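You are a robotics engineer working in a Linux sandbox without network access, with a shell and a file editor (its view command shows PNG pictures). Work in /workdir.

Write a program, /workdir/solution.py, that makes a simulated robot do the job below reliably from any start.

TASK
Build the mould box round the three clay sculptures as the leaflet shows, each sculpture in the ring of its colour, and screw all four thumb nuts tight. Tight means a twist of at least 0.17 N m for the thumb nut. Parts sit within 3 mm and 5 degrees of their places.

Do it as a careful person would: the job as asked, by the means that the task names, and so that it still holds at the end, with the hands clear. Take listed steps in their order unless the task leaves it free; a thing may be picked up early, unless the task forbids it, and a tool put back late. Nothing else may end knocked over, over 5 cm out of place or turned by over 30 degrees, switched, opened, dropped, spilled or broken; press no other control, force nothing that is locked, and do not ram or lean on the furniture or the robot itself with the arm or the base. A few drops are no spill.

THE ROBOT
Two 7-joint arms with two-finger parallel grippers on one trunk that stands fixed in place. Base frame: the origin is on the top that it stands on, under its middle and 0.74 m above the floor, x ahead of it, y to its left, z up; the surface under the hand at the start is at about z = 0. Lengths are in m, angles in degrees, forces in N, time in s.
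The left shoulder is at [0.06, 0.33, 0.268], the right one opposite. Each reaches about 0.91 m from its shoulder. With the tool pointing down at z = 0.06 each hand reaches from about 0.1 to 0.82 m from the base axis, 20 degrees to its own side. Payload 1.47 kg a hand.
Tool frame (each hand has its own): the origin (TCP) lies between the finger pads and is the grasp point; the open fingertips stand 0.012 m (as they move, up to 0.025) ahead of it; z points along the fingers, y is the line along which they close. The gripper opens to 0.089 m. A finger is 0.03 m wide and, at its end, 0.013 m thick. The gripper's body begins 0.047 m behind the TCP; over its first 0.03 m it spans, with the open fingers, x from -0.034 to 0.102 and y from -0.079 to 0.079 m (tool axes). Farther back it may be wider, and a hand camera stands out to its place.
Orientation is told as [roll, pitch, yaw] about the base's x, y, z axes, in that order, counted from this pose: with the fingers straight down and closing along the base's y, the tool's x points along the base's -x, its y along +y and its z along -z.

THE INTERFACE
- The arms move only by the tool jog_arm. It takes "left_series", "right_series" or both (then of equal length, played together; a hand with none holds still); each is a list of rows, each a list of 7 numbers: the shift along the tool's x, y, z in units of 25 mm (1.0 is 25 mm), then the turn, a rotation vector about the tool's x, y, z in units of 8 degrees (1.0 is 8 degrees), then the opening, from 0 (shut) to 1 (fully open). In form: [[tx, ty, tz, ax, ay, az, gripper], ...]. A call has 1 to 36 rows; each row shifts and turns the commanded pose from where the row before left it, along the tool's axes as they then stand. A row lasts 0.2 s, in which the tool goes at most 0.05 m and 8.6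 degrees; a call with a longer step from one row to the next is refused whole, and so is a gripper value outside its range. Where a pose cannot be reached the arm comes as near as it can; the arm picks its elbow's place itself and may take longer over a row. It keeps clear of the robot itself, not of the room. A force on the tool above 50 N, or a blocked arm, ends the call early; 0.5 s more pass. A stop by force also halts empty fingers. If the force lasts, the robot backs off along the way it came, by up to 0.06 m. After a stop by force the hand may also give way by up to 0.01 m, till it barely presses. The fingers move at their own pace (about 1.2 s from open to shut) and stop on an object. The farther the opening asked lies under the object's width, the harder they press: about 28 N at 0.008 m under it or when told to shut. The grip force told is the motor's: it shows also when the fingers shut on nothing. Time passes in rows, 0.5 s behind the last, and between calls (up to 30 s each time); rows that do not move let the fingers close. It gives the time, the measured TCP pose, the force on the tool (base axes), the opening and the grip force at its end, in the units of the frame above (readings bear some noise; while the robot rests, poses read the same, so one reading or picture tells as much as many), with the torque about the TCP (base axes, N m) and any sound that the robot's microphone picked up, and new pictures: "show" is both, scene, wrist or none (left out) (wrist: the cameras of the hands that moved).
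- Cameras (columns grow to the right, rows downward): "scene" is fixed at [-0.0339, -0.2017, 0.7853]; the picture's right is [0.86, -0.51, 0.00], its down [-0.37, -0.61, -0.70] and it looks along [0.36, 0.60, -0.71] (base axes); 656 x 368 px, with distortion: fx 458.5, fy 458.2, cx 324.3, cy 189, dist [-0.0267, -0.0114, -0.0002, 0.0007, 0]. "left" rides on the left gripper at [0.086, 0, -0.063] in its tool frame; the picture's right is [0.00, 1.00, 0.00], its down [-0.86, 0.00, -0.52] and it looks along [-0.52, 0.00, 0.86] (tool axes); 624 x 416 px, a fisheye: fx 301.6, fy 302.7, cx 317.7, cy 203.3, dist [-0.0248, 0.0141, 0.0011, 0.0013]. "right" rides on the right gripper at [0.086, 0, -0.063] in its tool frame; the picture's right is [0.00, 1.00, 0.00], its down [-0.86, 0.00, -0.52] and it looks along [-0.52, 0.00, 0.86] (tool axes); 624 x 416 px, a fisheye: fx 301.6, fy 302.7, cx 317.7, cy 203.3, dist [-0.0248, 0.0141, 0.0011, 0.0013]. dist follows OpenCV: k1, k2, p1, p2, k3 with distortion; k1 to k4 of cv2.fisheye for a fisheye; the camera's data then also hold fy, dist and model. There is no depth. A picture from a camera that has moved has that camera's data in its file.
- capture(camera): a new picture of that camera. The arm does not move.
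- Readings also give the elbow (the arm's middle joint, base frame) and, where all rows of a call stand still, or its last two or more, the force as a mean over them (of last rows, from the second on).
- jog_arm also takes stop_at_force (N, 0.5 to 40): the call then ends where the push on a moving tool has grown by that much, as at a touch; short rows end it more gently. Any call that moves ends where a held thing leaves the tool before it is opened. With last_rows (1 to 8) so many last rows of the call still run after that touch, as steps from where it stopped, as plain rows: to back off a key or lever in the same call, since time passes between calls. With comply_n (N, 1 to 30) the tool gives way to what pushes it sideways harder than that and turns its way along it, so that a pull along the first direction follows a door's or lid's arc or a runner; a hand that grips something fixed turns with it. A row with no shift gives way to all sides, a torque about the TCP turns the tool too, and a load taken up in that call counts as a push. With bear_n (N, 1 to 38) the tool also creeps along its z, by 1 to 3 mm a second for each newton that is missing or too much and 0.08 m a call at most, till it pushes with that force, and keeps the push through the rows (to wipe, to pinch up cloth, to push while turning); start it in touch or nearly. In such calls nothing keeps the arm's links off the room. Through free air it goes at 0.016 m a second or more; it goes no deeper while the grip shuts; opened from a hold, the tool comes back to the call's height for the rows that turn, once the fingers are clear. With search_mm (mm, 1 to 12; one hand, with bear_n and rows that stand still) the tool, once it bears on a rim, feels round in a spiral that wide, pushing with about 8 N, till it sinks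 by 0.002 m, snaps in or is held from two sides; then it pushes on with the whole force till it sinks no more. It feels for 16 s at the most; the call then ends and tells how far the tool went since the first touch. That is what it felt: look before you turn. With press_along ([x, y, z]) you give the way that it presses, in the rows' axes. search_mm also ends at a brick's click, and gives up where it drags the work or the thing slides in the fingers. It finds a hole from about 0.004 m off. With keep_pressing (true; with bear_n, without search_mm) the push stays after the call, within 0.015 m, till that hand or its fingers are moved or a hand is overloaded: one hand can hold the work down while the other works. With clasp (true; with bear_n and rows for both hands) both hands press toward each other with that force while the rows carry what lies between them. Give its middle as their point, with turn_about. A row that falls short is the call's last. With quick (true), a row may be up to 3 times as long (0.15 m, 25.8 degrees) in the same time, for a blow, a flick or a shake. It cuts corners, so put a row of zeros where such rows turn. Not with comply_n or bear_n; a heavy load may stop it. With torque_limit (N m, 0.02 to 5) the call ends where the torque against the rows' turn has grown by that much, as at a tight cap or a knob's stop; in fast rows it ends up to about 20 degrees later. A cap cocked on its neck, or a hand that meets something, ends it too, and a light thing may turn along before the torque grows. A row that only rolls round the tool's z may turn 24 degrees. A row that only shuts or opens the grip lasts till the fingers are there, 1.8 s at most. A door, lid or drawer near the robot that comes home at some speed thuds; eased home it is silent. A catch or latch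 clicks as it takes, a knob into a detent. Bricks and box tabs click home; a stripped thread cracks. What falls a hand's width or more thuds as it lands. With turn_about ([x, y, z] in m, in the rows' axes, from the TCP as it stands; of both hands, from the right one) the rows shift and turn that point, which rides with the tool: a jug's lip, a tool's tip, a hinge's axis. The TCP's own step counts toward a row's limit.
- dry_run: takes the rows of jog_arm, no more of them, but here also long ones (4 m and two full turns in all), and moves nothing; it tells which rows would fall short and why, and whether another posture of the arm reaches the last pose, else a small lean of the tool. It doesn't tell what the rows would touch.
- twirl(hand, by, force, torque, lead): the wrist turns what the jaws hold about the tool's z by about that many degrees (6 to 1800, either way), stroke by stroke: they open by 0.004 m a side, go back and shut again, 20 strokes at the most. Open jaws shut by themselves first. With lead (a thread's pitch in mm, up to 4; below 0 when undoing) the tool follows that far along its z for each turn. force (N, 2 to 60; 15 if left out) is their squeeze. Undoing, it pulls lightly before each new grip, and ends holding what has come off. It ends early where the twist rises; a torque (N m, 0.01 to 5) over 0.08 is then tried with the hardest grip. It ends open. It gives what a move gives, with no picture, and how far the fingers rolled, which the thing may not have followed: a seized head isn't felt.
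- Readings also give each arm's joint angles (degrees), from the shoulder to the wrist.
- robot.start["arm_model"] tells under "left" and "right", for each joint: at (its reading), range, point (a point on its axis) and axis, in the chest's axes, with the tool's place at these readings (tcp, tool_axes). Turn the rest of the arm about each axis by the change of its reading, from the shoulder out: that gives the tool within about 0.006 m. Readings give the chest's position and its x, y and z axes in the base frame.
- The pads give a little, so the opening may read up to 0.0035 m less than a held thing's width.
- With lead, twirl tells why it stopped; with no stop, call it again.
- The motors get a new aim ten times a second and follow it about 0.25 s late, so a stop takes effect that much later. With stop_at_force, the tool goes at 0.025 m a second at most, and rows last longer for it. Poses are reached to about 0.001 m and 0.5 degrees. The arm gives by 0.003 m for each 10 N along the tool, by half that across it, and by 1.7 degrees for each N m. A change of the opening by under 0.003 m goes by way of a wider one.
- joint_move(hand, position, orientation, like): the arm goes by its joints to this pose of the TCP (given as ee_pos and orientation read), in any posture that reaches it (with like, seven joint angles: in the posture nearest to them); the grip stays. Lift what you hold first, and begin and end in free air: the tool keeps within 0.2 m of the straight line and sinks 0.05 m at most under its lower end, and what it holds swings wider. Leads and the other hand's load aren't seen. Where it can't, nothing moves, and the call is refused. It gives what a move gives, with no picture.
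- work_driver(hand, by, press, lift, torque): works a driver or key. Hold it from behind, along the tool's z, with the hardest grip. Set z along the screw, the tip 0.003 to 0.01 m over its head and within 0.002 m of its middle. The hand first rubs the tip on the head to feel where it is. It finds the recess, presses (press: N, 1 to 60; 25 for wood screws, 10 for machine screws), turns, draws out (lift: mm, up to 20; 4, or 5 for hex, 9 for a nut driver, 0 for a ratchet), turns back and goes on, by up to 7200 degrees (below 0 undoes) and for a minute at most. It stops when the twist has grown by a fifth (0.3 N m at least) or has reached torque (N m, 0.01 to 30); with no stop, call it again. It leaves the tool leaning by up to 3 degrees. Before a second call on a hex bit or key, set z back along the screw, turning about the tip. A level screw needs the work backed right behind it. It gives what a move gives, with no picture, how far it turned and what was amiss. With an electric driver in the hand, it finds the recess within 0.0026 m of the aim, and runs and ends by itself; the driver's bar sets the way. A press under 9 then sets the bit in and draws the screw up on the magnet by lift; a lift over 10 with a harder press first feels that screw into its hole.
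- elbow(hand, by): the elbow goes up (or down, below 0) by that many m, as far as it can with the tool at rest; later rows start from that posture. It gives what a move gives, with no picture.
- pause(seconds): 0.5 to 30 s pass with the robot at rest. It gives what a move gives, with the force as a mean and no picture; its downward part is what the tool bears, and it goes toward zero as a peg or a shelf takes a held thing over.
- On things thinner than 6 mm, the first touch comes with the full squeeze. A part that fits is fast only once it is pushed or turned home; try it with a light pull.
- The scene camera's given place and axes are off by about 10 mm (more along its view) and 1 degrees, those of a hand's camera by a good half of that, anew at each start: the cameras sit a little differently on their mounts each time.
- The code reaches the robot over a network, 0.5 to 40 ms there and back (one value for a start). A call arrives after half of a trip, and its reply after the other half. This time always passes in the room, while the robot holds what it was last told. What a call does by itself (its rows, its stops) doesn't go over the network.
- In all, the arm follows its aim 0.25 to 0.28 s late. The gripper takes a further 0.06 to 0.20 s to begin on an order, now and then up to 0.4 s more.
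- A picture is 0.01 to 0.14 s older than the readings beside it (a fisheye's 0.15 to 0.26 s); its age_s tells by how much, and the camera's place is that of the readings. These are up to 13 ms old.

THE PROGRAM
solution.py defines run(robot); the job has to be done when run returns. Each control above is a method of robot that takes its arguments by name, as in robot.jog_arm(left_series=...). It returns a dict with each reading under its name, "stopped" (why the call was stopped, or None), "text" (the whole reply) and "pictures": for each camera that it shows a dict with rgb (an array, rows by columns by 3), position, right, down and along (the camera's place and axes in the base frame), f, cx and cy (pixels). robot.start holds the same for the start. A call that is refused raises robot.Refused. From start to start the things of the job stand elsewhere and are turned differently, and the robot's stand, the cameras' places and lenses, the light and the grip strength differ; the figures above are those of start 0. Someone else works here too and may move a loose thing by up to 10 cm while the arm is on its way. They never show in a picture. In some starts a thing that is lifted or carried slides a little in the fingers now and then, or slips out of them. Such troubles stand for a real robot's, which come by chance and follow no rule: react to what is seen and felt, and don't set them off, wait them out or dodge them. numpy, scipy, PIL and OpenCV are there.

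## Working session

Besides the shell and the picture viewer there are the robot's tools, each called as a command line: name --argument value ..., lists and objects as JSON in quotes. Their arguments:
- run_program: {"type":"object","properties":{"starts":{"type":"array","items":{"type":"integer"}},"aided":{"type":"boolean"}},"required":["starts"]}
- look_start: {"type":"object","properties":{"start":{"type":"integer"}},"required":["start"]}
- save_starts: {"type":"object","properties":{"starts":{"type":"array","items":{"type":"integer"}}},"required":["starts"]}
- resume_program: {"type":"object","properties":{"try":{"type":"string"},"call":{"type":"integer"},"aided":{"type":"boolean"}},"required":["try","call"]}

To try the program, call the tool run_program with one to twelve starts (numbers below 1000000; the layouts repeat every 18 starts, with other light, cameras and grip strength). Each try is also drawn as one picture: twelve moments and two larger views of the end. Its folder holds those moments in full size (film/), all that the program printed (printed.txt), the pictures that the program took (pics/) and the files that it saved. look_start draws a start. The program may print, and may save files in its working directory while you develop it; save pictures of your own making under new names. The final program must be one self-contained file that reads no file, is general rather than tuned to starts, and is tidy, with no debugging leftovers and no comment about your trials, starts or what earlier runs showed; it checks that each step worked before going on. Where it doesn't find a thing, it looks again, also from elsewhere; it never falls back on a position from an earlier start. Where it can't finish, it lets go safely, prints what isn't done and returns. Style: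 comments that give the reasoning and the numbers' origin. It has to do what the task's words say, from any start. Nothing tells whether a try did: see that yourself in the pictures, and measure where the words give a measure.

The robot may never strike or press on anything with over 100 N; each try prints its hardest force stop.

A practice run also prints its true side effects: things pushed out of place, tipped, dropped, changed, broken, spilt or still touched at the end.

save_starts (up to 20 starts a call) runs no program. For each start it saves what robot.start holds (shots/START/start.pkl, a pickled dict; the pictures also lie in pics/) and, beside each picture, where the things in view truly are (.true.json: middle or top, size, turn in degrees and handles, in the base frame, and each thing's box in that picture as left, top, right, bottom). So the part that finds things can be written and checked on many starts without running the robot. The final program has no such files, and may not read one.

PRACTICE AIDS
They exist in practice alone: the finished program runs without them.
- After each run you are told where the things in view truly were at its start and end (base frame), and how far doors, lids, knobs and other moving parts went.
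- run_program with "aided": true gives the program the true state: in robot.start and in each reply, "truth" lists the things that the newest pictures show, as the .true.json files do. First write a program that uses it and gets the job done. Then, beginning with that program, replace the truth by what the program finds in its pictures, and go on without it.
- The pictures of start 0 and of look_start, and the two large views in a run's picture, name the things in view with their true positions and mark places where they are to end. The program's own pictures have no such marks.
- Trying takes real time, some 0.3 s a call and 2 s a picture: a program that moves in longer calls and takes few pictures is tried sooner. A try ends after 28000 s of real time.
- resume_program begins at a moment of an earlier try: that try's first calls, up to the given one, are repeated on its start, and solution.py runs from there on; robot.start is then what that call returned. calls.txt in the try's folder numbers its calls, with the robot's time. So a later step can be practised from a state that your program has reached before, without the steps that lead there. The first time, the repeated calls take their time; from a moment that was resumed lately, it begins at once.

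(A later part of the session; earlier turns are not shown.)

```bash
cd /workdir/dev; wc -l src/*; cat mk.sh; cat src/a_*; cat src/b_*
```

```text
  145 src/a_geom.py
  294 src/b_kit.py
  401 src/c_view.py
  224 src/d_hand.py
   78 src/e_plan.py
  179 src/f_scene.py
  400 src/g_job.py
 1721 total
#!/bin/bash
# mk.sh [dev files...] : no argument = clean build
cd /workdir/dev; cat src/[a-g]_*.py "$@" > ../solution.py; python3 -m py_compile ../solution.py
import collections
import functools
import heapq
import itertools
import statistics

import cv2
import numpy as np
from scipy import fft, ndimage
from scipy.spatial.transform import Rotation

X, Y, Z = np.eye(3)


# ---------------------------------------------------------------- geometry

def turn(vector):
    """Rotation matrix of a rotation vector in degrees."""
    return cv2.Rodrigues(np.radians(np.asarray(vector, float)))[0]


def turn_vector(matrix):
    return Rotation.from_matrix(matrix).as_rotvec(degrees=True)


def pose(place=(0, 0, 0), yaw=0.0, axes=None):
    """4 x 4 pose from a place and either a yaw or a rotation matrix."""
    T = np.eye(4)
    T[:3, :3] = turn(yaw * Z) if axes is None else axes
    T[:3, 3] = place
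    return T


def inverse(T):
    return pose(-T[:3, :3].T @ T[:3, 3], axes=T[:3, :3].T)


def apply(T, points):
    return np.asarray(points, float) @ T[:3, :3].T + T[:3, 3]


def shifted(T, by):
    return pose(T[:3, 3] + by, axes=T[:3, :3])


def yaw_of(T):
    return np.degrees(np.arctan2(T[1, 0], T[0, 0]))


def wrap(angle, period=360):
    return (angle + period / 2) % period - period / 2


def norm(v):
    return np.sqrt(np.einsum("...i,...i", v, v))


def unit(v):
    return v / (norm(v)[..., None] + 1e-12)


def angle_between(a, b):
    return np.degrees(np.arccos(np.clip(unit(a) @ unit(b), -1, 1)))


def tilt_of(T):
    return angle_between(Z, T[:3, 2])


def pointing(axis):
    """The pose whose z is `axis` and whose x is level."""
    x = unit(np.cross(Z, axis) + 1e-6 * X)
    return pose(axes=np.c_[x, np.cross(axis, x), axis])


def directions(n):
    """n directions spread evenly over the sphere, by the golden angle."""
    z, a = np.linspace(1, -1, n), 2.39996 * np.arange(n)
    return np.c_[np.sqrt(1 - z * z) * np.cos(a), np.sqrt(1 - z * z) * np.sin(a), z]


def circle(radius, z, n=24, at=(0, 0)):
    a = np.linspace(0, 2 * np.pi, n, endpoint=False)
    return np.c_[at[0] + radius * np.cos(a), at[1] + radius * np.sin(a), np.full(n, z)]


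def lathe(profile, n=24):
    """Points of a round body from its (radius, height) pairs."""
    return np.vstack([circle(r, z, n) for r, z in profile])


def corners(box, inset=(0, 0, 0)):
    """The eight corners of a box given as (low corner, high corner)."""
    return np.array(list(itertools.product(*zip(np.add(box[0], inset), np.subtract(box[1], inset)))), float)


def along_loop(loop, spacing, shares=None):
    """Points about `spacing` apart on a closed polygon, with its direction at
    each. The sides get them by their lengths, or by the given shares."""
    sides = np.roll(loop, -1, axis=0) - loop
    shares = norm(sides) if shares is None else shares
    ends = np.cumsum(shares)
    n = int(np.clip(norm(sides).sum() / spacing, 24, 240))
    s = (np.arange(n) + 0.5) * ends[-1] / n
    i = np.searchsorted(ends, s)
    return loop[i] + sides[i] * (1 - (ends[i] - s) / shares[i])[:, None], unit(sides[i])


def silhouette(points, eye, spacing):
    """Outline of the convex body round `points` as seen from `eye`: points on
    it, and at each the outward direction square to the line of sight."""
    ahead = unit(points.mean(0) - eye)
    side = unit(np.cross(ahead, [0.31, 0.87, 0.38]))
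    rays = points - eye
    flat = np.c_[rays @ side, rays @ np.cross(ahead, side)] / (rays @ ahead)[:, None]
    hull = cv2.convexHull(np.float32(flat * 1000), returnPoints=False).ravel()
    # Short sides get more than their share: the ends of a wall seen edge-on matter most.
    on, way = along_loop(points[hull], spacing, np.sqrt(norm(np.roll(flat[hull], -1, axis=0) - flat[hull])))
    out = unit(np.cross(way, on - eye))
    return on, out * np.sign(np.sum(out * (on - points.mean(0))))


def crosses(box, start, ends, margin=0.0):
    """Which of the segments from `start` to `ends` pass through the box."""
    way = ends - start
    way = np.where(np.abs(way) < 1e-9, 1e-9, way)
    a = (np.array(box[0]) - margin - start) / way
    b = (np.array(box[1]) + margin - start) / way
    enter, leave = np.minimum(a, b).max(-1), np.maximum(a, b).min(-1)
    return (enter < leave) & (enter < 1) & (leave > 0)


def box_surface(box, spacing=2.5):
    low, high = np.array(box, float)
    lines = [np.linspace(a, b, int((b - a) / spacing) + 2) for a, b in zip(low, high)]
    grid = np.stack(np.meshgrid(*lines), -1).reshape(-1, 3)
    return grid[((grid == low) | (grid == high)).any(1)]


def lathe_surface(profile, spacing=2.5):
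    """Points all over a round body, with its two ends closed."""
    line = np.array([(0, profile[0][1]), *profile, (0, profile[-1][1])], float)
    fine = [a + (b - a) * t for a, b in zip(line, line[1:])
            for t in np.linspace(0, 1, int(norm(b - a) / spacing) + 2)]
    return np.vstack([circle(r, z, int(2 * np.pi * r / spacing) + 4) for r, z in fine])


# ---------------------------------------------------------------- the gripper

FULL_OPENING = 89.0
DOWN = np.diag([-1.0, 1.0, -1.0])      # tool axes at orientation zero
CAMERA_PLACE = np.array([86.0, 0, -63])
CAMERA_AXIS = unit(np.array([-0.52, 0, 0.86]))
# Boxes in the tool frame, measured from the side with the other hand's camera.
HAND_BODY = [((-27, -52, -150), (27, 52, -45)),         # motor housing
             ((-9, -85, -90), (9, 85, -44)),            # knuckles
             ((-58, -18, -120), (-27, 18, -75))]        # box on its back
HAND_CAMERA = ((27, -16, -125), (108, 16, -58))


def fingertip(opening):
    """How far the fingertips stand ahead of the TCP. They swing on 55 mm links,
    from 12 mm when open to 24.3 mm when shut."""
    return np.sqrt(55 ** 2 - (opening / 2 - 9) ** 2) - 30


def finger_boxes(opening, width=None):
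    """Fingers and their links; with `width`, all they sweep in closing on it."""
    width = opening if width is None else width
    tip, boxes = fingertip(width), []
    for x, outer, z0, z1 in ((15.5, 14, tip - 50, tip), (14, 33, tip - 78, tip - 46)):
        boxes.append(((-x, width / 2, z0), (x, opening / 2 + outer, z1)))
        boxes.append(((-x, -opening / 2 - outer, z0), (x, -width / 2, z1)))
    return boxes


@functools.lru_cache(maxsize=None)
def finger_points(opening, width):
    return np.vstack([box_surface(box, 5) for box in finger_boxes(opening, width)])


HAND_POINTS = np.vstack([box_surface(box, 11) for box in HAND_BODY + [HAND_CAMERA]]
                        + [lathe_surface([(48, -290), (48, -150)], 16)])


# ---------------------------------------------------------------- the kit
# Sizes are the kit's own, measured with the calibrated hand camera. Each part's
# origin is the middle of its underside.

PLATE_TOP = 14.0
ROD_TOP = 114.0
ROD_RADIUS = 2.5
# Each rod with the turn that points its post's two grooves along the walls.
RODS = {(-78, -52): 0, (78, -52): 90, (78, 52): 180, (-78, 52): -90}
POST_TOP = PLATE_TOP + 80
FRAME_TOP = POST_TOP + 8
PEG_HEIGHT = 10.0
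# Ring colour: its middle (where the peg is) and its radius.
RINGS = {"red": ((-38, 2), 23.35), "orange": ((16, -20), 15.33), "brown": ((42, 22), 15.33)}
RING_HEIGHT = 14.2
FUNNEL_HOLE, PIN_HOLE = (52, -26), (-52, 26)
STEM = 20.0                # funnel and pin reach this far below the frame's top
THREAD = 4.5               # height above the frame at which a nut meets the thread
PITCH = 0.8                # M5
SLOT = 12.0                # depth of the rack's slots

# `tool` is the hand's pose in the part's frame, `opening` the gap it comes with.
Grasp = collections.namedtuple("Grasp", "tool width opening cost")


def pinches(middles, axes, width, reaches, play, cost=0.0):
    """Grasps that close along `axes` on a part `width` thick at `middles`, from
    every side, with the fingertips going `reaches` past that point. The first
    reach is the firmest; `play` is the gap left beside each finger."""
    grasps = []
    for middle, y, (rank, reach), angle in itertools.product(
            middles, axes, enumerate(reaches), np.arange(0, 360, 7.5)):
        z = turn(angle * y) @ (X if abs(y[2]) > 0.5 else -Z)
        tool = pose(middle + (reach - fingertip(width)) * z, axes=np.c_[np.cross(y, z), y, z])
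        grasps.append(Grasp(tool, width, min(width + 2 * play, FULL_OPENING), cost + rank))
    return grasps


def round_pinches(height, width, reaches, play=8):
    return pinches([(0, 0, height)], circle(1, 0, 24), width, reaches, play)


def half_turn(axis, height):
    """The pose that turns a part over about a level axis at this height."""
    return pose((0, 0, 2 * height), axes=turn(180 * unit(axis)))


def edge(points, way, eye):
    """Points of an edge running along `way`, and the direction across it."""
    return points, unit(np.cross(way, points - eye))


def rim(at, radius, z, eye, n):
    return edge(circle(radius, z, n, at), np.cross(Z, circle(1, 0, n)), eye)


class Kind:
    """A sort of thing. `body` is the convex hull of what shows in its colour,
    a little inset for bevelled edges; `surface` is all of it, and `blocks` are
    boxes that hide what lies behind it."""

    same = [np.eye(4)]         # turns that leave it just as it was
    alike = [np.eye(4)]        # turns that leave only its outline as it was
    period = 360               # turn about its own z after which the outline repeats

    def __init__(self, name, colour, body, surface, grasps=(), blocks=None):
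        self.name, self.colour, self.body, self.surface = name, colour, body, surface
        self.grasps = grasps
        self.blocks = blocks or [(surface.min(0), surface.max(0))]
        self.middle = (body.min(0) + body.max(0)) / 2
        self.size = norm(np.ptp(surface, axis=0))

    def outline(self, eye, spacing):
        return silhouette(self.body, eye, spacing)

    def features(self, eye, spacing):
        """What a picture from `eye` should show, as (cue, points, across)."""
        return [(self.colour, *self.outline(eye, spacing))]


class RoundKind(Kind):
    """`profile` is the main part, as (radius, height); it has the kind's colour
    from the height `coloured` up. `foot` is the narrower part under it."""

    same = [pose(yaw=yaw) for yaw in range(0, 360, 15)]
    period = 0

    def __init__(self, name, colour, profile, grasps, coloured=-1, foot=(), stalk=(), bore=0):
        self.shape = np.array([*foot, *profile, *stalk])
        super().__init__(name, colour, lathe(profile), lathe_surface(self.shape), grasps)
        self.coloured, self.foot, self.bore = coloured, foot, bore

    def features(self, eye, spacing):
        on, out = self.outline(eye, spacing)
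        upper = on[:, 2] > self.coloured
        found = [(self.colour, on[upper], out[upper]), ("step", on[~upper], out[~upper])]
        if self.foot:
            found.append(("step", *silhouette(lathe(self.foot), eye, spacing)))
        for z, side in zip(self.shape[[0, -1], 1], (-1, 1)):
            if self.bore and side * unit(eye - z * Z)[2] > 0.5:
                found.append(("step", *rim((0, 0), self.bore, z, eye, 12)))
        shown = [self.shows(points, eye) for _, points, _ in found]
        return [(cue, points[these], out[these]) for (cue, points, out), these in zip(found, shown)]

    def shows(self, points, eye):
        """Which of its own points the part does not hide."""
        rays = points[:, None] + unit(eye - points)[:, None] * np.arange(2, self.size, 2)[:, None]
        radius = np.interp(rays[..., 2], self.shape[:, 1], self.shape[:, 0], 0, 0)
        return (norm(rays[..., :2]) > radius - 0.5).all(1)


class PostKind(Kind):
    """A post has a groove, 5.4 wide and 5 deep, in its +x and its +y face."""

    same = [np.eye(4), half_turn(X + Y, 40)]
    alike = [pose(yaw=yaw) for yaw in (0, 90, 180, 270)]
    period = 90

    def __init__(self):
        box, axes = ((-11, -11, 0), (11, 11, 80)), [X, Y, -X, -Y]
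        grasps = (pinches([(0, 0, 64)], axes, 22, [14, 8, 3], 7)
                  + pinches([(0, 0, z) for z in (48, 32, 16)], axes, 22, [8, 3], 7, 3))
        super().__init__("corner post", "dark", corners(box, (0.2, 0.2, 0.35)), box_surface(box), grasps)

    def features(self, eye, spacing):
        found = super().features(eye, spacing)
        ends = [z for z, faces in ((0, eye[2] < -20), (80, eye[2] > 100)) if faces]
        for out, side in ((X, Y), (Y, X)):
            lips = [11 * out + s * side for s in (-2.7, 2.7)]
            if unit(eye - self.middle - 11 * out) @ out > 0.35:
                points = np.array([lip + z * Z for lip in lips for z in range(8, 80, 8)])
                found.append(("step", *edge(points, Z, eye)))
            for z in ends:
                flanks = np.array([lip - depth * out + z * Z for lip in lips for depth in (1.5, 2.5, 3.5)])
                floor = np.array([6 * out + s * side + z * Z for s in (-1.5, 0, 1.5)])
                found += [("step", *edge(flanks, out, eye)), ("step", *edge(floor, side, eye))]
        return found


class WallKind(Kind):
    """Walls are pinched by their faces; one that lies flat, across its edges."""

    same = [np.eye(4), pose(yaw=180), half_turn(X, 40), half_turn(Y, 40)]
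    period = 180

    def __init__(self, name, colour, length):
        box, faces, end = ((-length / 2, -2.5, 0), (length / 2, 2.5, 80)), [Y, -Y], length / 2 - 14
        grasps = pinches([(0, 0, 70)], faces, 5, [12], 8)
        grasps += pinches([(x, 0, z) for x in (-24, 24) for z in (70, 10)] + [(0, 0, 10)], faces, 5, [12], 8, 3)
        grasps += pinches([(x, 0, z) for x in (-end, end) for z in (66, 14)], faces, 5, [10], 8, 6)
        grasps += pinches([(x, 0, 40) for x in (-end, 0, end)], [Z, -Z], 80, [4, 1.5, -0.5], 8, 8)
        super().__init__(name, colour, corners(box, (0.6, 0.08, 0.2)), box_surface(box), grasps)


class FrameKind(Kind):
    """The clamp frame also shows the edges of its window and of its holes."""

    alike = [np.eye(4), pose(yaw=180)]
    period = 180
    WINDOW = np.array([(-66, -40), (-66, 14), (-40, 14), (-40, 40),
                       (66, 40), (66, -14), (38, -14), (38, -40)], float)
    HOLES = {FUNNEL_HOLE: 6.0, PIN_HOLE: 3.5, **{rod: 3.3 for rod in RODS}}

    def __init__(self):
        bars = [((-90, -64, 0), (90, -40, 8)), ((-90, 40, 0), (90, 64, 8)),
                ((-90, -40, 0), (-66, 40, 8)), ((66, -40, 0), (90, 40, 8)),
                ((-66, 14, 0), (-40, 40, 8)), ((38, -40, 0), (66, -14, 8))]
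        grasps = pinches([(0, 52, 4), (0, -52, 4)], [Y, -Y], 24, [6, 2], 9)
        grasps += pinches([(78, 13, 4), (-78, -13, 4)], [X, -X], 24, [6, 2], 9, 5)
        super().__init__("clamp frame", "pink", corners(((-90, -64, 0), (90, 64, 8))),
                         np.vstack([box_surface(bar) for bar in bars]), grasps, bars)

    def outline(self, eye, spacing):
        outer, outer_out = silhouette(self.body, eye, spacing)
        on, way = along_loop(np.c_[self.WINDOW, np.zeros(8)], spacing)
        out = np.cross(way, Z)
        # A window side that faces the eye ends at its far edge, others at the near one.
        on[:, 2] = 8 * ((np.sum(out * (eye - on), axis=1) > 0) != (eye[2] > 4))
        return np.vstack([outer, on]), np.vstack([outer_out, out])

    def features(self, eye, spacing):
        return super().features(eye, spacing) + [
            ("step", *rim(at, radius, 8 * (eye[2] > 4), eye, 8 if at in RODS else 32))
            for at, radius in self.HOLES.items()]


class BaseKind(Kind):
    """The base shows its plate's upper edge, the rods and the rings."""

    alike = [np.eye(4), pose(yaw=180)]
    period = 180
    EDGE = np.array([(-1, -1, 0), (1, -1, 0), (1, 1, 0), (-1, 1, 0)]) * (103, 76.85, 0)

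    def __init__(self):
        plate = ((-103, -77, 0), (103, 77, PLATE_TOP))
        rods = [((x - 2.5, y - 2.5, PLATE_TOP), (x + 2.5, y + 2.5, ROD_TOP)) for x, y in RODS]
        pegs = [((x - 3, y - 3, PLATE_TOP), (x + 3, y + 3, PLATE_TOP + PEG_HEIGHT))
                for (x, y), _ in RINGS.values()]
        super().__init__("base", "steel", corners(plate),
                         np.vstack([box_surface(box) for box in [plate] + rods + pegs]), blocks=[plate])

    def outline(self, eye, spacing):
        on, way = along_loop(self.EDGE, spacing)
        out = np.cross(way, Z)
        # The edge is chamfered, so it shows lower on the sides that face away.
        on[:, 2] = PLATE_TOP - np.where(np.sum(out * (eye - on), axis=1) > 0, 0.25, 1.2)
        return on, out

    def features(self, eye, spacing):
        on, out = self.outline(eye, spacing)
        rods = np.array([(x, y, z) for x, y in RODS for z in np.arange(ROD_TOP - 2, 25, -4)])
        return ([("step", *edge(on, np.cross(Z, out), eye)), ("rod", *edge(rods, Z, eye))]
                + [("ring", *rim(at, radius, RING_HEIGHT, eye, 32)) for at, radius in RINGS.values()])


class StandKind(Kind):
    """A wooden stand. It is found by the parts that it `holds`, as (kind, pose)."""

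    def __init__(self, name, boxes, holds):
        surface = np.vstack([box_surface(box) for box in boxes])
        super().__init__(name, None, surface, surface, blocks=boxes)
        self.holds = holds

    def features(self, eye, spacing):
        return []


BASE, FRAME, POST = BaseKind(), FrameKind(), PostKind()
SHORT_WALL = WallKind("short wall", "amber", 91)
LONG_WALL = WallKind("long wall", "blue", 143)
ACORN = RoundKind("acorn", "tan",
                  [(10.5, 0.5), (13.2, 4.5), (13.8, 11), (13.1, 17), (12.4, 22), (10.5, 27), (8.4, 31.2),
                   (4.4, 35), (0.5, 37.7)], round_pinches(12, 27.5, [9, 6, 3]), coloured=15)
PUMPKIN = RoundKind("pumpkin", "orange",
                    [(9.5, 0.4), (13.4, 4), (15.9, 8), (16.7, 14), (15.1, 20), (11.4, 24), (8, 25.2)],
                    round_pinches(14, 33.5, [10, 7, 4]), stalk=[(2.4, 25.3), (2.4, 33)])
COTTAGE = RoundKind("cottage", "red", [(26.1, 31.4), (25.7, 36), (24.1, 42), (19, 48), (9, 55)],
                    round_pinches(33, 51, [13, 8]), foot=[(20, 0), (20.5, 8), (19, 20), (16, 31)])
NUT = RoundKind("thumb nut", "yellow", [(11.8, 4.7), (12, 6), (12, 12.6), (11.5, 14)],
                round_pinches(9.5, 24.5, [7.5, 4.5, 2], 7), foot=[(6.5, 0), (6.5, 4.6)], bore=2.4)
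FUNNEL = RoundKind("funnel", "yellow", [(7.9, 18.8), (13, 31), (17.8, 41.2), (18.2, 48), (18.4, 54.1)],
                   round_pinches(50, 39, [11, 6]), foot=[(5.3, 0), (5.3, 18.7)])
PIN = RoundKind("depth pin", "green", [(7.4, 19.9), (7.6, 23), (7.8, 36), (6, 38.1)],
                round_pinches(29, 16, [8, 4, 1]), foot=[(3, 0), (3, 19.8)])

TRAY = StandKind("tray", [((-100, -90, 0), (100, 90, 8)), ((-50, -80, 8), (-20, -50, 30)), ((32, -78, 8), (58, -52, 30))],
                 [(POST, pose((x, 65, 8))) for x in (-78, -26, 26, 78)]
                 + [(NUT, pose((x, 2, 8))) for x in (-84, -27, 30, 87)]
                 + [(FUNNEL, pose((-34.5, -64.5, 12))), (PIN, pose((45.5, -64.5, 12)))])
RACK = StandKind("rack", [((-86, -79, 0), (86, 79, 17))],
                 [(kind, pose((0, y, 5))) for kind, y in
                  ((SHORT_WALL, -63), (SHORT_WALL, -21), (LONG_WALL, 21), (LONG_WALL, 63))])
TRESTLE = StandKind("trestle", [((-34, -66, 0), (-22, 66, 14)), ((22, -66, 0), (34, 66, 14))],
                    [(FRAME, pose((0, 0, 14)))])
```

```bash
cd /workdir/dev; cat src/c_*
```

```text
# ---------------------------------------------------------------- pictures

def ramp(value, low, high):
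    return np.clip((value - low) / (high - low), 0, 1)


# How much a pixel is of each colour, from a = log(R/G), b = log(B/G) and
# v = log(R), all relative to the table top. The limits lie midway between each
# part and what it may be seen against (table 0, 0; wood 0.16, -0.25).
COLOURS = {
    "steel": lambda a, b, v: ramp(b - a, 0.035, 0.085) * ramp(b - a, 0.3, 0.2) * ramp(v, -1.1, -0.8),
    "pink": lambda a, b, v: ramp(a, 0.2, 0.42) * ramp(b, 0.1, 0.24),
    "red": lambda a, b, v: ramp(a, 0.3, 0.6) * ramp(b, -0.4, -0.2) * ramp(b, 0.25, 0.1),
    "orange": lambda a, b, v: ramp(a, 0.3, 0.46) * ramp(b, -0.2, -0.4),
    "tan": lambda a, b, v: (ramp(a, 0.1, 0.2) * ramp(a, 0.46, 0.36)
                            * ramp(b, -0.22, -0.38) * ramp(b, -0.95, -0.7)),
    "amber": lambda a, b, v: ramp(a, 0.19, 0.32) * ramp(b, 0.1, 0.0) * ramp(b + a, -0.5, -0.25),
    "blue": lambda a, b, v: ramp(b - a, 0.17, 0.33) * ramp(b, 0.08, 0.18) * ramp(a, 0.0, -0.08),
    "green": lambda a, b, v: ramp(a, -0.2, -0.5) * ramp(b, -0.1, -0.3),
    "yellow": lambda a, b, v: ramp(b, -0.5, -0.85) * ramp(a + 0.1 * b, 0.42, 0.3) * ramp(a, -0.1, 0.05),
    "dark": lambda a, b, v: ramp(v, -0.6, -1.0) * ramp(b - a, -0.3, -0.12) * ramp(b - a, 0.5, 0.3),
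    "bare": lambda a, b, v: ramp(np.hypot(a, b), 0.11, 0.07) * ramp(v, -0.6, -0.4),
}


class View:
    """One picture of a hand camera, with the hand as it stood."""

    def __init__(self, picture, mount, tool, opening):
        self.rgb = picture["rgb"].astype(np.float32)
        u, _, vt = np.linalg.svd(np.array([picture[k] for k in ("right", "down", "along")]).T)
        self.given = pose(np.array(picture["position"]) * 1000, axes=u @ vt)
        self.focal = np.array([picture["f"], picture["fy"]])
        self.centre = np.array([picture["cx"], picture["cy"]])
        self.lens = np.array(picture["dist"])
        self.tool, self.opening = tool, opening
        self.remount(mount)
        self.maps = {}

    def remount(self, mount):
        """Applies the correction for how the camera really sits on the hand."""
        self.camera = self.given @ mount
        self.eye = self.camera[:3, 3]

    def project(self, points):
        q = (points - self.eye) @ self.camera[:3, :3]
        r = np.hypot(q[..., 0], q[..., 1]) + 1e-9
        t = np.arctan2(r, q[..., 2])
        t2, k = t * t, self.lens
        bent = t * (1 + t2 * (k[0] + t2 * (k[1] + t2 * (k[2] + t2 * k[3]))))
        return q[..., :2] * (bent / r)[..., None] * self.focal + self.centre

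    def pixel_size(self, point):
        return norm(point - self.eye) / self.focal[0]

    @staticmethod
    def sample(image, uv):
        """Image values at any array of pixel places; 0 outside the picture."""
        flat = uv.reshape(-1, 2).astype(np.float32)
        padded = np.zeros((len(flat) // 1024 + 1, 1024, 2), np.float32)
        padded.reshape(-1, 2)[:len(flat)] = flat
        values = cv2.remap(image, padded, None, cv2.INTER_LINEAR)
        return values.reshape(-1, *image.shape[2:])[:len(flat)].reshape(uv.shape[:-1] + image.shape[2:])

    def cover(self, mask, points, grow):
        """Blanks in `mask` what the convex body round the points covers."""
        hull = cv2.convexHull(np.int32(np.round(self.project(points))))
        cv2.fillConvexPoly(mask, hull, 0)
        cv2.polylines(mask, [hull], True, 0, 2 * grow + 1)

    def open(self):
        """1 where the picture shows the room, 0 at its rim and on the fingers."""
        mask = np.zeros(self.rgb.shape[:2], np.float32)
        # The fisheye's black corners begin 330 px from the middle.
        cv2.circle(mask, np.int32(self.centre).tolist(), 315, 1, -1)
        mask[:4] = mask[-4:] = mask[:, :4] = mask[:, -4:] = 0
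        for box in finger_boxes(self.opening):
            self.cover(mask, apply(self.tool, box_surface(box, 10)), 2)
        return mask

    def clear(self, points, hiders=()):
        """Which points are in plain sight and not behind a (kind, pose) hider."""
        free = self.sample(self.open, self.project(points)) > 0.99
        # Stop 3 mm short, so that a thing is not hidden by what it rests on.
        ends = points + 3 * unit(self.eye - points)
        for kind, where in hiders:
            back = inverse(where)
            eye, own = apply(back, self.eye), apply(back, ends)
            for box in kind.blocks:
                free &= ~crosses(box, eye, own, 1.0)
        return free

    def chroma(self):
        """a, b and v of COLOURS. The table's colour is the commonest pale one
        where the table must be; it lies near (0.02, -0.1) in every light."""
        logs = np.log(cv2.GaussianBlur(self.rgb, (0, 0), 0.6) + 1)
        spots = np.mgrid[0:520:8, -700:800:8, 0:1].reshape(3, -1).T.astype(float)
        seen = self.sample(logs, self.project(spots[self.clear(spots)]))
        tint = seen[:, ::2] - seen[:, 1:2]
        pale = (norm(tint - (0.02, -0.1)) < 0.17) & (seen[:, 1] > np.log(70))
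        white, level = np.array([0.02, -0.1]), np.log(140)
        if pale.sum() > 30:
            tint, levels = tint[pale], seen[pale, 1]
            trial = tint[::len(tint) // 200 + 1]
            white = trial[(norm(trial[:, None] - tint) < 0.025).sum(1).argmax()]
            near = norm(tint - white) < 0.03
            white, level = tint[near].mean(0), np.median(levels[near])
        red, green, blue = np.moveaxis(logs, -1, 0)
        return red - green - white[0], blue - green - white[1], red - level - white[0]

    def colour(self, name):
        if name not in self.maps:
            self.maps[name] = COLOURS[name](*self.chroma).astype(np.float32)
        return self.maps[name]

    def measure(self, cue, points, outward, reach):
        """Looks up to `reach` px to both sides of each point for its cue.
        Returns where it is, the direction looked along, and whether found."""
        uv = self.project(points)
        across = unit(self.project(points + 0.2 * outward) - uv)
        s = np.arange(-reach - 8, reach + 8.01, 0.5)
        line = uv[:, None] + s[:, None] * across[:, None]
        rgb = self.sample(self.rgb, line)
        rows, near = np.arange(len(uv)), np.abs(s) <= reach
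        slope = np.gradient(rgb, axis=1)
        if cue == "ring":
            # A thin line that is darker than the steel in blue.
            blue = rgb[..., 2]
            beside = np.minimum(np.roll(blue, 7, 1), np.roll(blue, -7, 1))
            fine = 1 - blue / (beside + 1)
            score, least = fine, 0.1
        elif cue == "rod":
            # Two steps one rod's width apart, of whatever shade.
            half = (ROD_RADIUS / self.pixel_size(points) * 2)[:, None]
            index = np.arange(len(s), dtype=np.float32)
            steps = norm(slope).astype(np.float32)
            sides = [self.sample(steps, np.stack(np.broadcast_arrays(index + h, rows[:, None]), -1))
                     for h in (-half, half)]
            score = fine = np.sqrt(sides[0] * sides[1])
            least = 2.0
        elif cue == "step":
            score = fine = norm(slope)
            least = 2.0
        else:
            share = self.sample(self.colour(cue), line)
            score = sum(np.roll(share, k, 1) - np.roll(share, -k, 1) for k in range(2, 6)) / 4
            least = 0.35
        best = np.argmax(np.where(near, score * (1 - 0.3 * np.abs(s) / reach), -9), axis=1)
        if cue in COLOURS:
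            # The colour's limit is biased by blur; the steepest change is not.
            change = unit(rgb[rows, best + 5] - rgb[rows, best - 5])
            fine = np.sum(slope * change[:, None], axis=-1)
        fine = np.where(np.abs(s - s[best, None]) <= 2, fine, 0)
        weight = np.maximum(fine - 0.55 * fine.max(1, keepdims=True), 0) + 1e-9 * (s == s[best, None])
        offset = (weight * s).sum(1) / weight.sum(1)
        return uv + offset[:, None] * across, across, score[rows, best] > least


# ---------------------------------------------------------------- finding things
# A group is a list of (kind, pose within the group) that moves as one.

# Spreads (mm along, degrees about the base's axes) that a fit may use.
ON_TABLE = (20, 20, 0, 0, 0, 20)
ANYHOW = (20, 20, 20, 20, 20, 20)

# `support` is the share of the visible points that agree with the pose.
Fit = collections.namedtuple("Fit", "pose support points")


def alone(kind):
    return [(kind, np.eye(4))]


def nudged(T, change, axes, pivot):
    """T shifted by change[:3] and turned by change[3:] about `pivot`, both in `axes`."""
    spin = turn(axes @ change[3:])
    return pose(pivot + axes @ change[:3] + spin @ (T[:3, 3] - pivot), axes=spin @ T[:3, :3])


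class Sighting:
    """Where one picture shows the features of a group that is about at T."""

    def __init__(self, view, group, T, hiders, reach):
        placed = [(kind, T @ offset) for kind, offset in group]
        own, seen, across = [np.zeros((0, 3))], [np.zeros((0, 2))], [np.zeros((0, 2))]
        self.view, self.visible = view, 0
        # Close up, the parts' own roughness (0.55 mm) is more than a pixel.
        self.grain = max(1, 0.55 / view.pixel_size(apply(T, group[0][0].middle)))
        for i, (kind, where) in enumerate(placed):
            features = kind.features(apply(inverse(where), view.eye), 3 * view.pixel_size(where[:3, 3]))
            features = [feature for feature in features if len(feature[1])]
            if not features:
                continue
            cues = np.concatenate([[cue] * len(points) for cue, points, _ in features])
            points = apply(where, np.vstack([feature[1] for feature in features]))
            outward = np.vstack([feature[2] for feature in features]) @ where[:3, :3].T
            clear = view.clear(points, [*hiders, *placed[:i], *placed[i + 1:]])
            self.visible += clear.sum()
            for cue in np.unique(cues[clear]):
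                these = clear & (cues == cue)
                uv, way, found = view.measure(cue, points[these], outward[these], reach * self.grain)
                own.append(apply(inverse(T), points[these][found]))
                seen.append(uv[found])
                across.append(way[found])
        self.own, self.seen, self.across = map(np.concatenate, (own, seen, across))
        # The points of one thing share a bias of about 0.3 grains, so they count for 12 at most.
        self.weights = np.full(len(self.own), min(1, 12 * len(group) / (len(self.own) + 1e-9)))

    def misses(self, T):
        """How many grains each feature would be off with the group at T."""
        return np.sum((self.view.project(apply(T, self.own)) - self.seen) * self.across, axis=1) / self.grain


def robust_solve(misses, weights, x, spread, scale):
    """Gauss-Newton from x with Cauchy weights and a Gaussian prior round zero."""
    x, spread = np.array(x, float), np.array(spread, float)
    free = np.flatnonzero(spread)
    prior = 1 / spread[free] ** 2
    for _ in range(6 if len(free) else 0):
        r = misses(x)
        J = np.array([(misses(x + 0.01 * np.eye(len(x))[i]) - r) / 0.01 for i in free]).T
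        w = weights / (1 + (r / scale) ** 2)
        x[free] -= np.linalg.solve(J.T @ (J * w[:, None]) + np.diag(prior), J.T @ (w * r) + prior * x[free])
    return x


def fit(views, group, T, hiders=(), spread=ON_TABLE, reaches=(6, 3, 2), about=None, change=(0,) * 6):
    """Moves the pose T until the group's features lie on what the pictures
    show. `about` is the frame in which the spreads hold, `change` a first guess."""
    about = pose(apply(T, group[0][0].middle)) if about is None else about
    moved = functools.partial(nudged, T, axes=about[:3, :3], pivot=about[:3, 3])
    for reach in reaches:
        sightings = [Sighting(view, group, moved(np.array(change)), hiders, reach) for view in views]
        visible = sum(s.visible for s in sightings)
        if sum(len(s.own) for s in sightings) < 12:
            return Fit(T, 0.0, visible)

        def misses(change):
            return np.concatenate([s.misses(moved(change)) for s in sightings])

        change = robust_solve(misses, np.concatenate([s.weights for s in sightings]), change, spread, reach / 4)
    agree = [np.sum(np.abs(s.misses(moved(change))) < 1.2) for s in sightings]
    # A wrong pose can look right from one side, so most pictures have to agree.
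    shares = [n / s.visible for n, s in zip(agree, sightings) if s.visible >= 20]
    return Fit(moved(change), min(sum(agree) / visible, statistics.median_low(shares or [1])), visible)


def best_of(fits, doubt=lambda T: 0):
    """The best supported fit; one seen at only a few points counts for less."""
    return max(fits, key=lambda f: f.support * f.points / (f.points + 20) - doubt(f.pose),
               default=Fit(np.eye(4), 0.0, 0))


def calibrate(views, T):
    """Finds how the camera really sits on the hand, together with the base's
    pose, from pictures taken with the hand turned different ways."""
    def mount(x):
        return pose(x[:3], axes=turn(x[3:6]))

    def base(x):
        return nudged(T, np.r_[x[6:8], 0, 0, 0, x[8]], np.eye(3), T[:3, 3])

    def misses(x):
        for view in views:
            view.remount(mount(x))
        return np.concatenate([s.misses(base(x)) for s in sightings])

    # At first each picture is off in its own way, so each gets its own fit.
    group = alone(BASE)
    firsts = [fit([view], group, T, spread=(10, 10, 10, 1, 1, 3), reaches=(16, 10, 6, 3)) for view in views]
    sightings = [Sighting(view, group, first.pose, (), 2) for view, first in zip(views, firsts) if first.support > 0.5]
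    if len(sightings) < 3:
        return np.eye(4), Fit(T, 0.0, 0)
    x = np.zeros(9)
    for scale in (8, 1, 0.5):
        x = robust_solve(misses, 0.1, x, (8, 8, 8, 1, 1, 1, 20, 20, 10), scale)
        misses(x)
        sightings = [Sighting(view, group, base(x), (), 3) for view in views]
    return mount(x), fit(views, group, base(x), reaches=(2,))


class Table:
    """The pictures laid over a grid of the table, at any height."""

    CELL = 3.0
    SPOTS = np.moveaxis(np.mgrid[-30:645:CELL, -450:900:CELL, 0:1], 0, -1)[:, :, 0]

    def __init__(self, views):
        self.views = views

    def layer(self, colour, z, masks=None):
        """How much of the colour the pictures agree on at each spot. Only what
        really is at this height falls on the same spot in all of them."""
        total, count = 0, 0
        for view, mask in zip(self.views, masks or [view.open for view in self.views]):
            uv = view.project(self.SPOTS + z * Z)
            seen = view.sample(mask, uv)
            total, count = total + seen * view.sample(view.colour(colour), uv), count + seen
        return np.float32(total / np.maximum(count, min(2, len(self.views))))

    def search(self, group, most=4):
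        """Upright poses at which each member's outline from above has its
        colour inside and not outside, best first."""
        members = [(kind, offset) for kind, offset in group if kind.colour]
        marks = collections.defaultdict(list)
        for kind, offset in members:
            on, out = kind.outline(1e5 * Z, 3)
            key = kind.colour, round(np.median(apply(offset, on)[:, 2]))
            for gap, weight in ((-2.5, 1), (6, -0.8)):
                marks[key].append(np.c_[apply(offset, on + gap * out), np.full(len(on), weight / len(on))])
        layers = [(np.vstack(parts), fft.rfft2(self.layer(*key))) for key, parts in marks.items()]
        shape = self.SPOTS.shape[:2]
        best, best_yaw = np.zeros(shape), np.zeros(shape)
        for yaw in range(0, (group[0][0].period or 1) if len(group) == 1 else 360, 3):
            spectrum = 0
            for points, layer in layers:
                stencil = np.zeros(shape, np.float32)
                cells = np.round(apply(pose(yaw=yaw), points[:, :3])[:, :2] / self.CELL).astype(int)
                np.add.at(stencil, tuple(-cells.T), points[:, 3] / len(members))
                spectrum = spectrum + layer * fft.rfft2(stencil)
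            score = fft.irfft2(spectrum, shape)
            best_yaw[score > best] = yaw
            best = np.maximum(best, score)
        poses = []
        while len(poses) < most and best.max() > 0.15:
            cell = np.unravel_index(best.argmax(), shape)
            poses.append(pose(self.SPOTS[cell], best_yaw[cell]))
            best[norm(self.SPOTS - self.SPOTS[cell]) < 20] = 0
        return poses

    def lumps(self, kind, known):
        """Middles of the lumps of this kind's colour, at any height, that none
        of the `known` (kind, pose) accounts for."""
        masks = [view.open.copy() for view in self.views]
        for (view, mask), (other, where) in itertools.product(zip(self.views, masks), known):
            if other.colour == kind.colour:
                view.cover(mask, apply(where, other.surface[::9]), 2)
        heights = np.arange(2, 130, 4)
        solid = np.array([self.layer(kind.colour, z, masks) for z in heights]) > 0.45
        # Pictures in which something else is in the way have no say.
        level, row, column = np.nonzero(solid)
        points = self.SPOTS[row, column] + heights[level, None] * Z
        total, count = np.zeros(len(points)), np.zeros(len(points))
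        for view, mask in zip(self.views, masks):
            uv = view.project(points)
            seen = view.clear(points, known) * view.sample(mask, uv)
            total, count = total + seen * view.sample(view.colour(kind.colour), uv), count + seen
        solid[level, row, column] = total > 0.75 * np.maximum(count, 2)
        labels = ndimage.label(solid, np.ones((3, 3, 3)))[0][level, row, column]
        sizes = np.bincount(labels, minlength=1)
        return [points[labels == i].mean(0) for i in np.flatnonzero(sizes >= kind.size / 3) if i]


def outline_score(views, kind, T):
    """How well the outline has the kind's colour inside and another outside."""
    scores = []
    for view in views:
        on, out = kind.outline(apply(inverse(T), view.eye), kind.size / 10)
        inner, outer = (view.project(apply(T, on + gap * out)) for gap in (-2, 2 + kind.size / 30))
        colour = view.colour(kind.colour)
        match = view.sample(colour, inner) * (1 - 0.8 * view.sample(colour, outer))
        scores.append(match[view.sample(view.open, inner) > 0.99])
    scores = np.concatenate(scores)
    return scores.sum() / (len(scores) + 10)


def fits_anyhow(views, kind, middle, floor, known):
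    """Likely poses of a part that lies anyhow round `middle`, on something about
    `floor` high. Every attitude is tried, and the likeliest are fitted."""
    near = sorted(views, key=lambda view: -view.clear(middle + circle(15, 0), known).sum() / norm(view.eye - middle))
    axes = np.vstack([directions(60), circle(1, 0, 18)])
    trials = []
    for axis, yaw in itertools.product(axes, range(0, kind.period or 1, 15)):
        T = pointing(axis) @ pose(yaw=yaw)
        T = shifted(T, middle - apply(T, kind.middle))
        resting = shifted(T, (floor - apply(T, kind.surface[::5])[:, 2].min()) * Z)
        trials += [T, resting] if abs(resting[2, 3] - T[2, 3]) < 20 else [T]
    trials.sort(key=lambda T: -outline_score(near[:3], kind, T))
    fits = [fit(near[:4], alone(kind), T, known, ANYHOW, (12, 8, 5, 3)) for T in trials[:16]]
    fits.sort(key=lambda f: -f.support)
    turns = [A @ B for A in kind.alike for B in (np.eye(4), half_turn(X, kind.middle[2]))]
    return [fit(views, alone(kind), f.pose @ A, known, ANYHOW, (4, 3, 2)) for f in fits[:3] for A in turns]


def fit_held(view, kind, T, hiders):
    """Fits a part in the fingers that was at T. Between the pads it can only
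    swing, or slide down; it is taken to have done so if that fits clearly better."""
    y = view.tool[:3, 1]
    x = unit(np.cross(y, Z))
    pads = pose(apply(view.tool, (fingertip(view.opening) - 9) * Z), axes=np.c_[x, y, np.cross(x, y)])
    group, loose = alone(kind), (1, 0.3, 8, 0.5, 10, 0.5)
    firm = fit([view], group, T, hiders, (0.7, 0.3, 0.7, 0.3, 0.3, 0.3), (4, 3, 2), pads)
    rough = [fit([view], group, T, hiders, loose, (8, 5), pads, (0, 0, -drop, 0, swing, 0))
             for drop in (0, 6, 14, 22) for swing in (0, -7, 7, -16, 16, -26, 26)]
    likely = rough[:1] + sorted(rough, key=lambda f: -f.support)[:3]
    slid = [fit([view], group, f.pose, hiders, loose, (3, 2), pads) for f in likely]
    return next(f for f in [firm, *slid] if f.support > max(f.support for f in slid) - 0.04)
```

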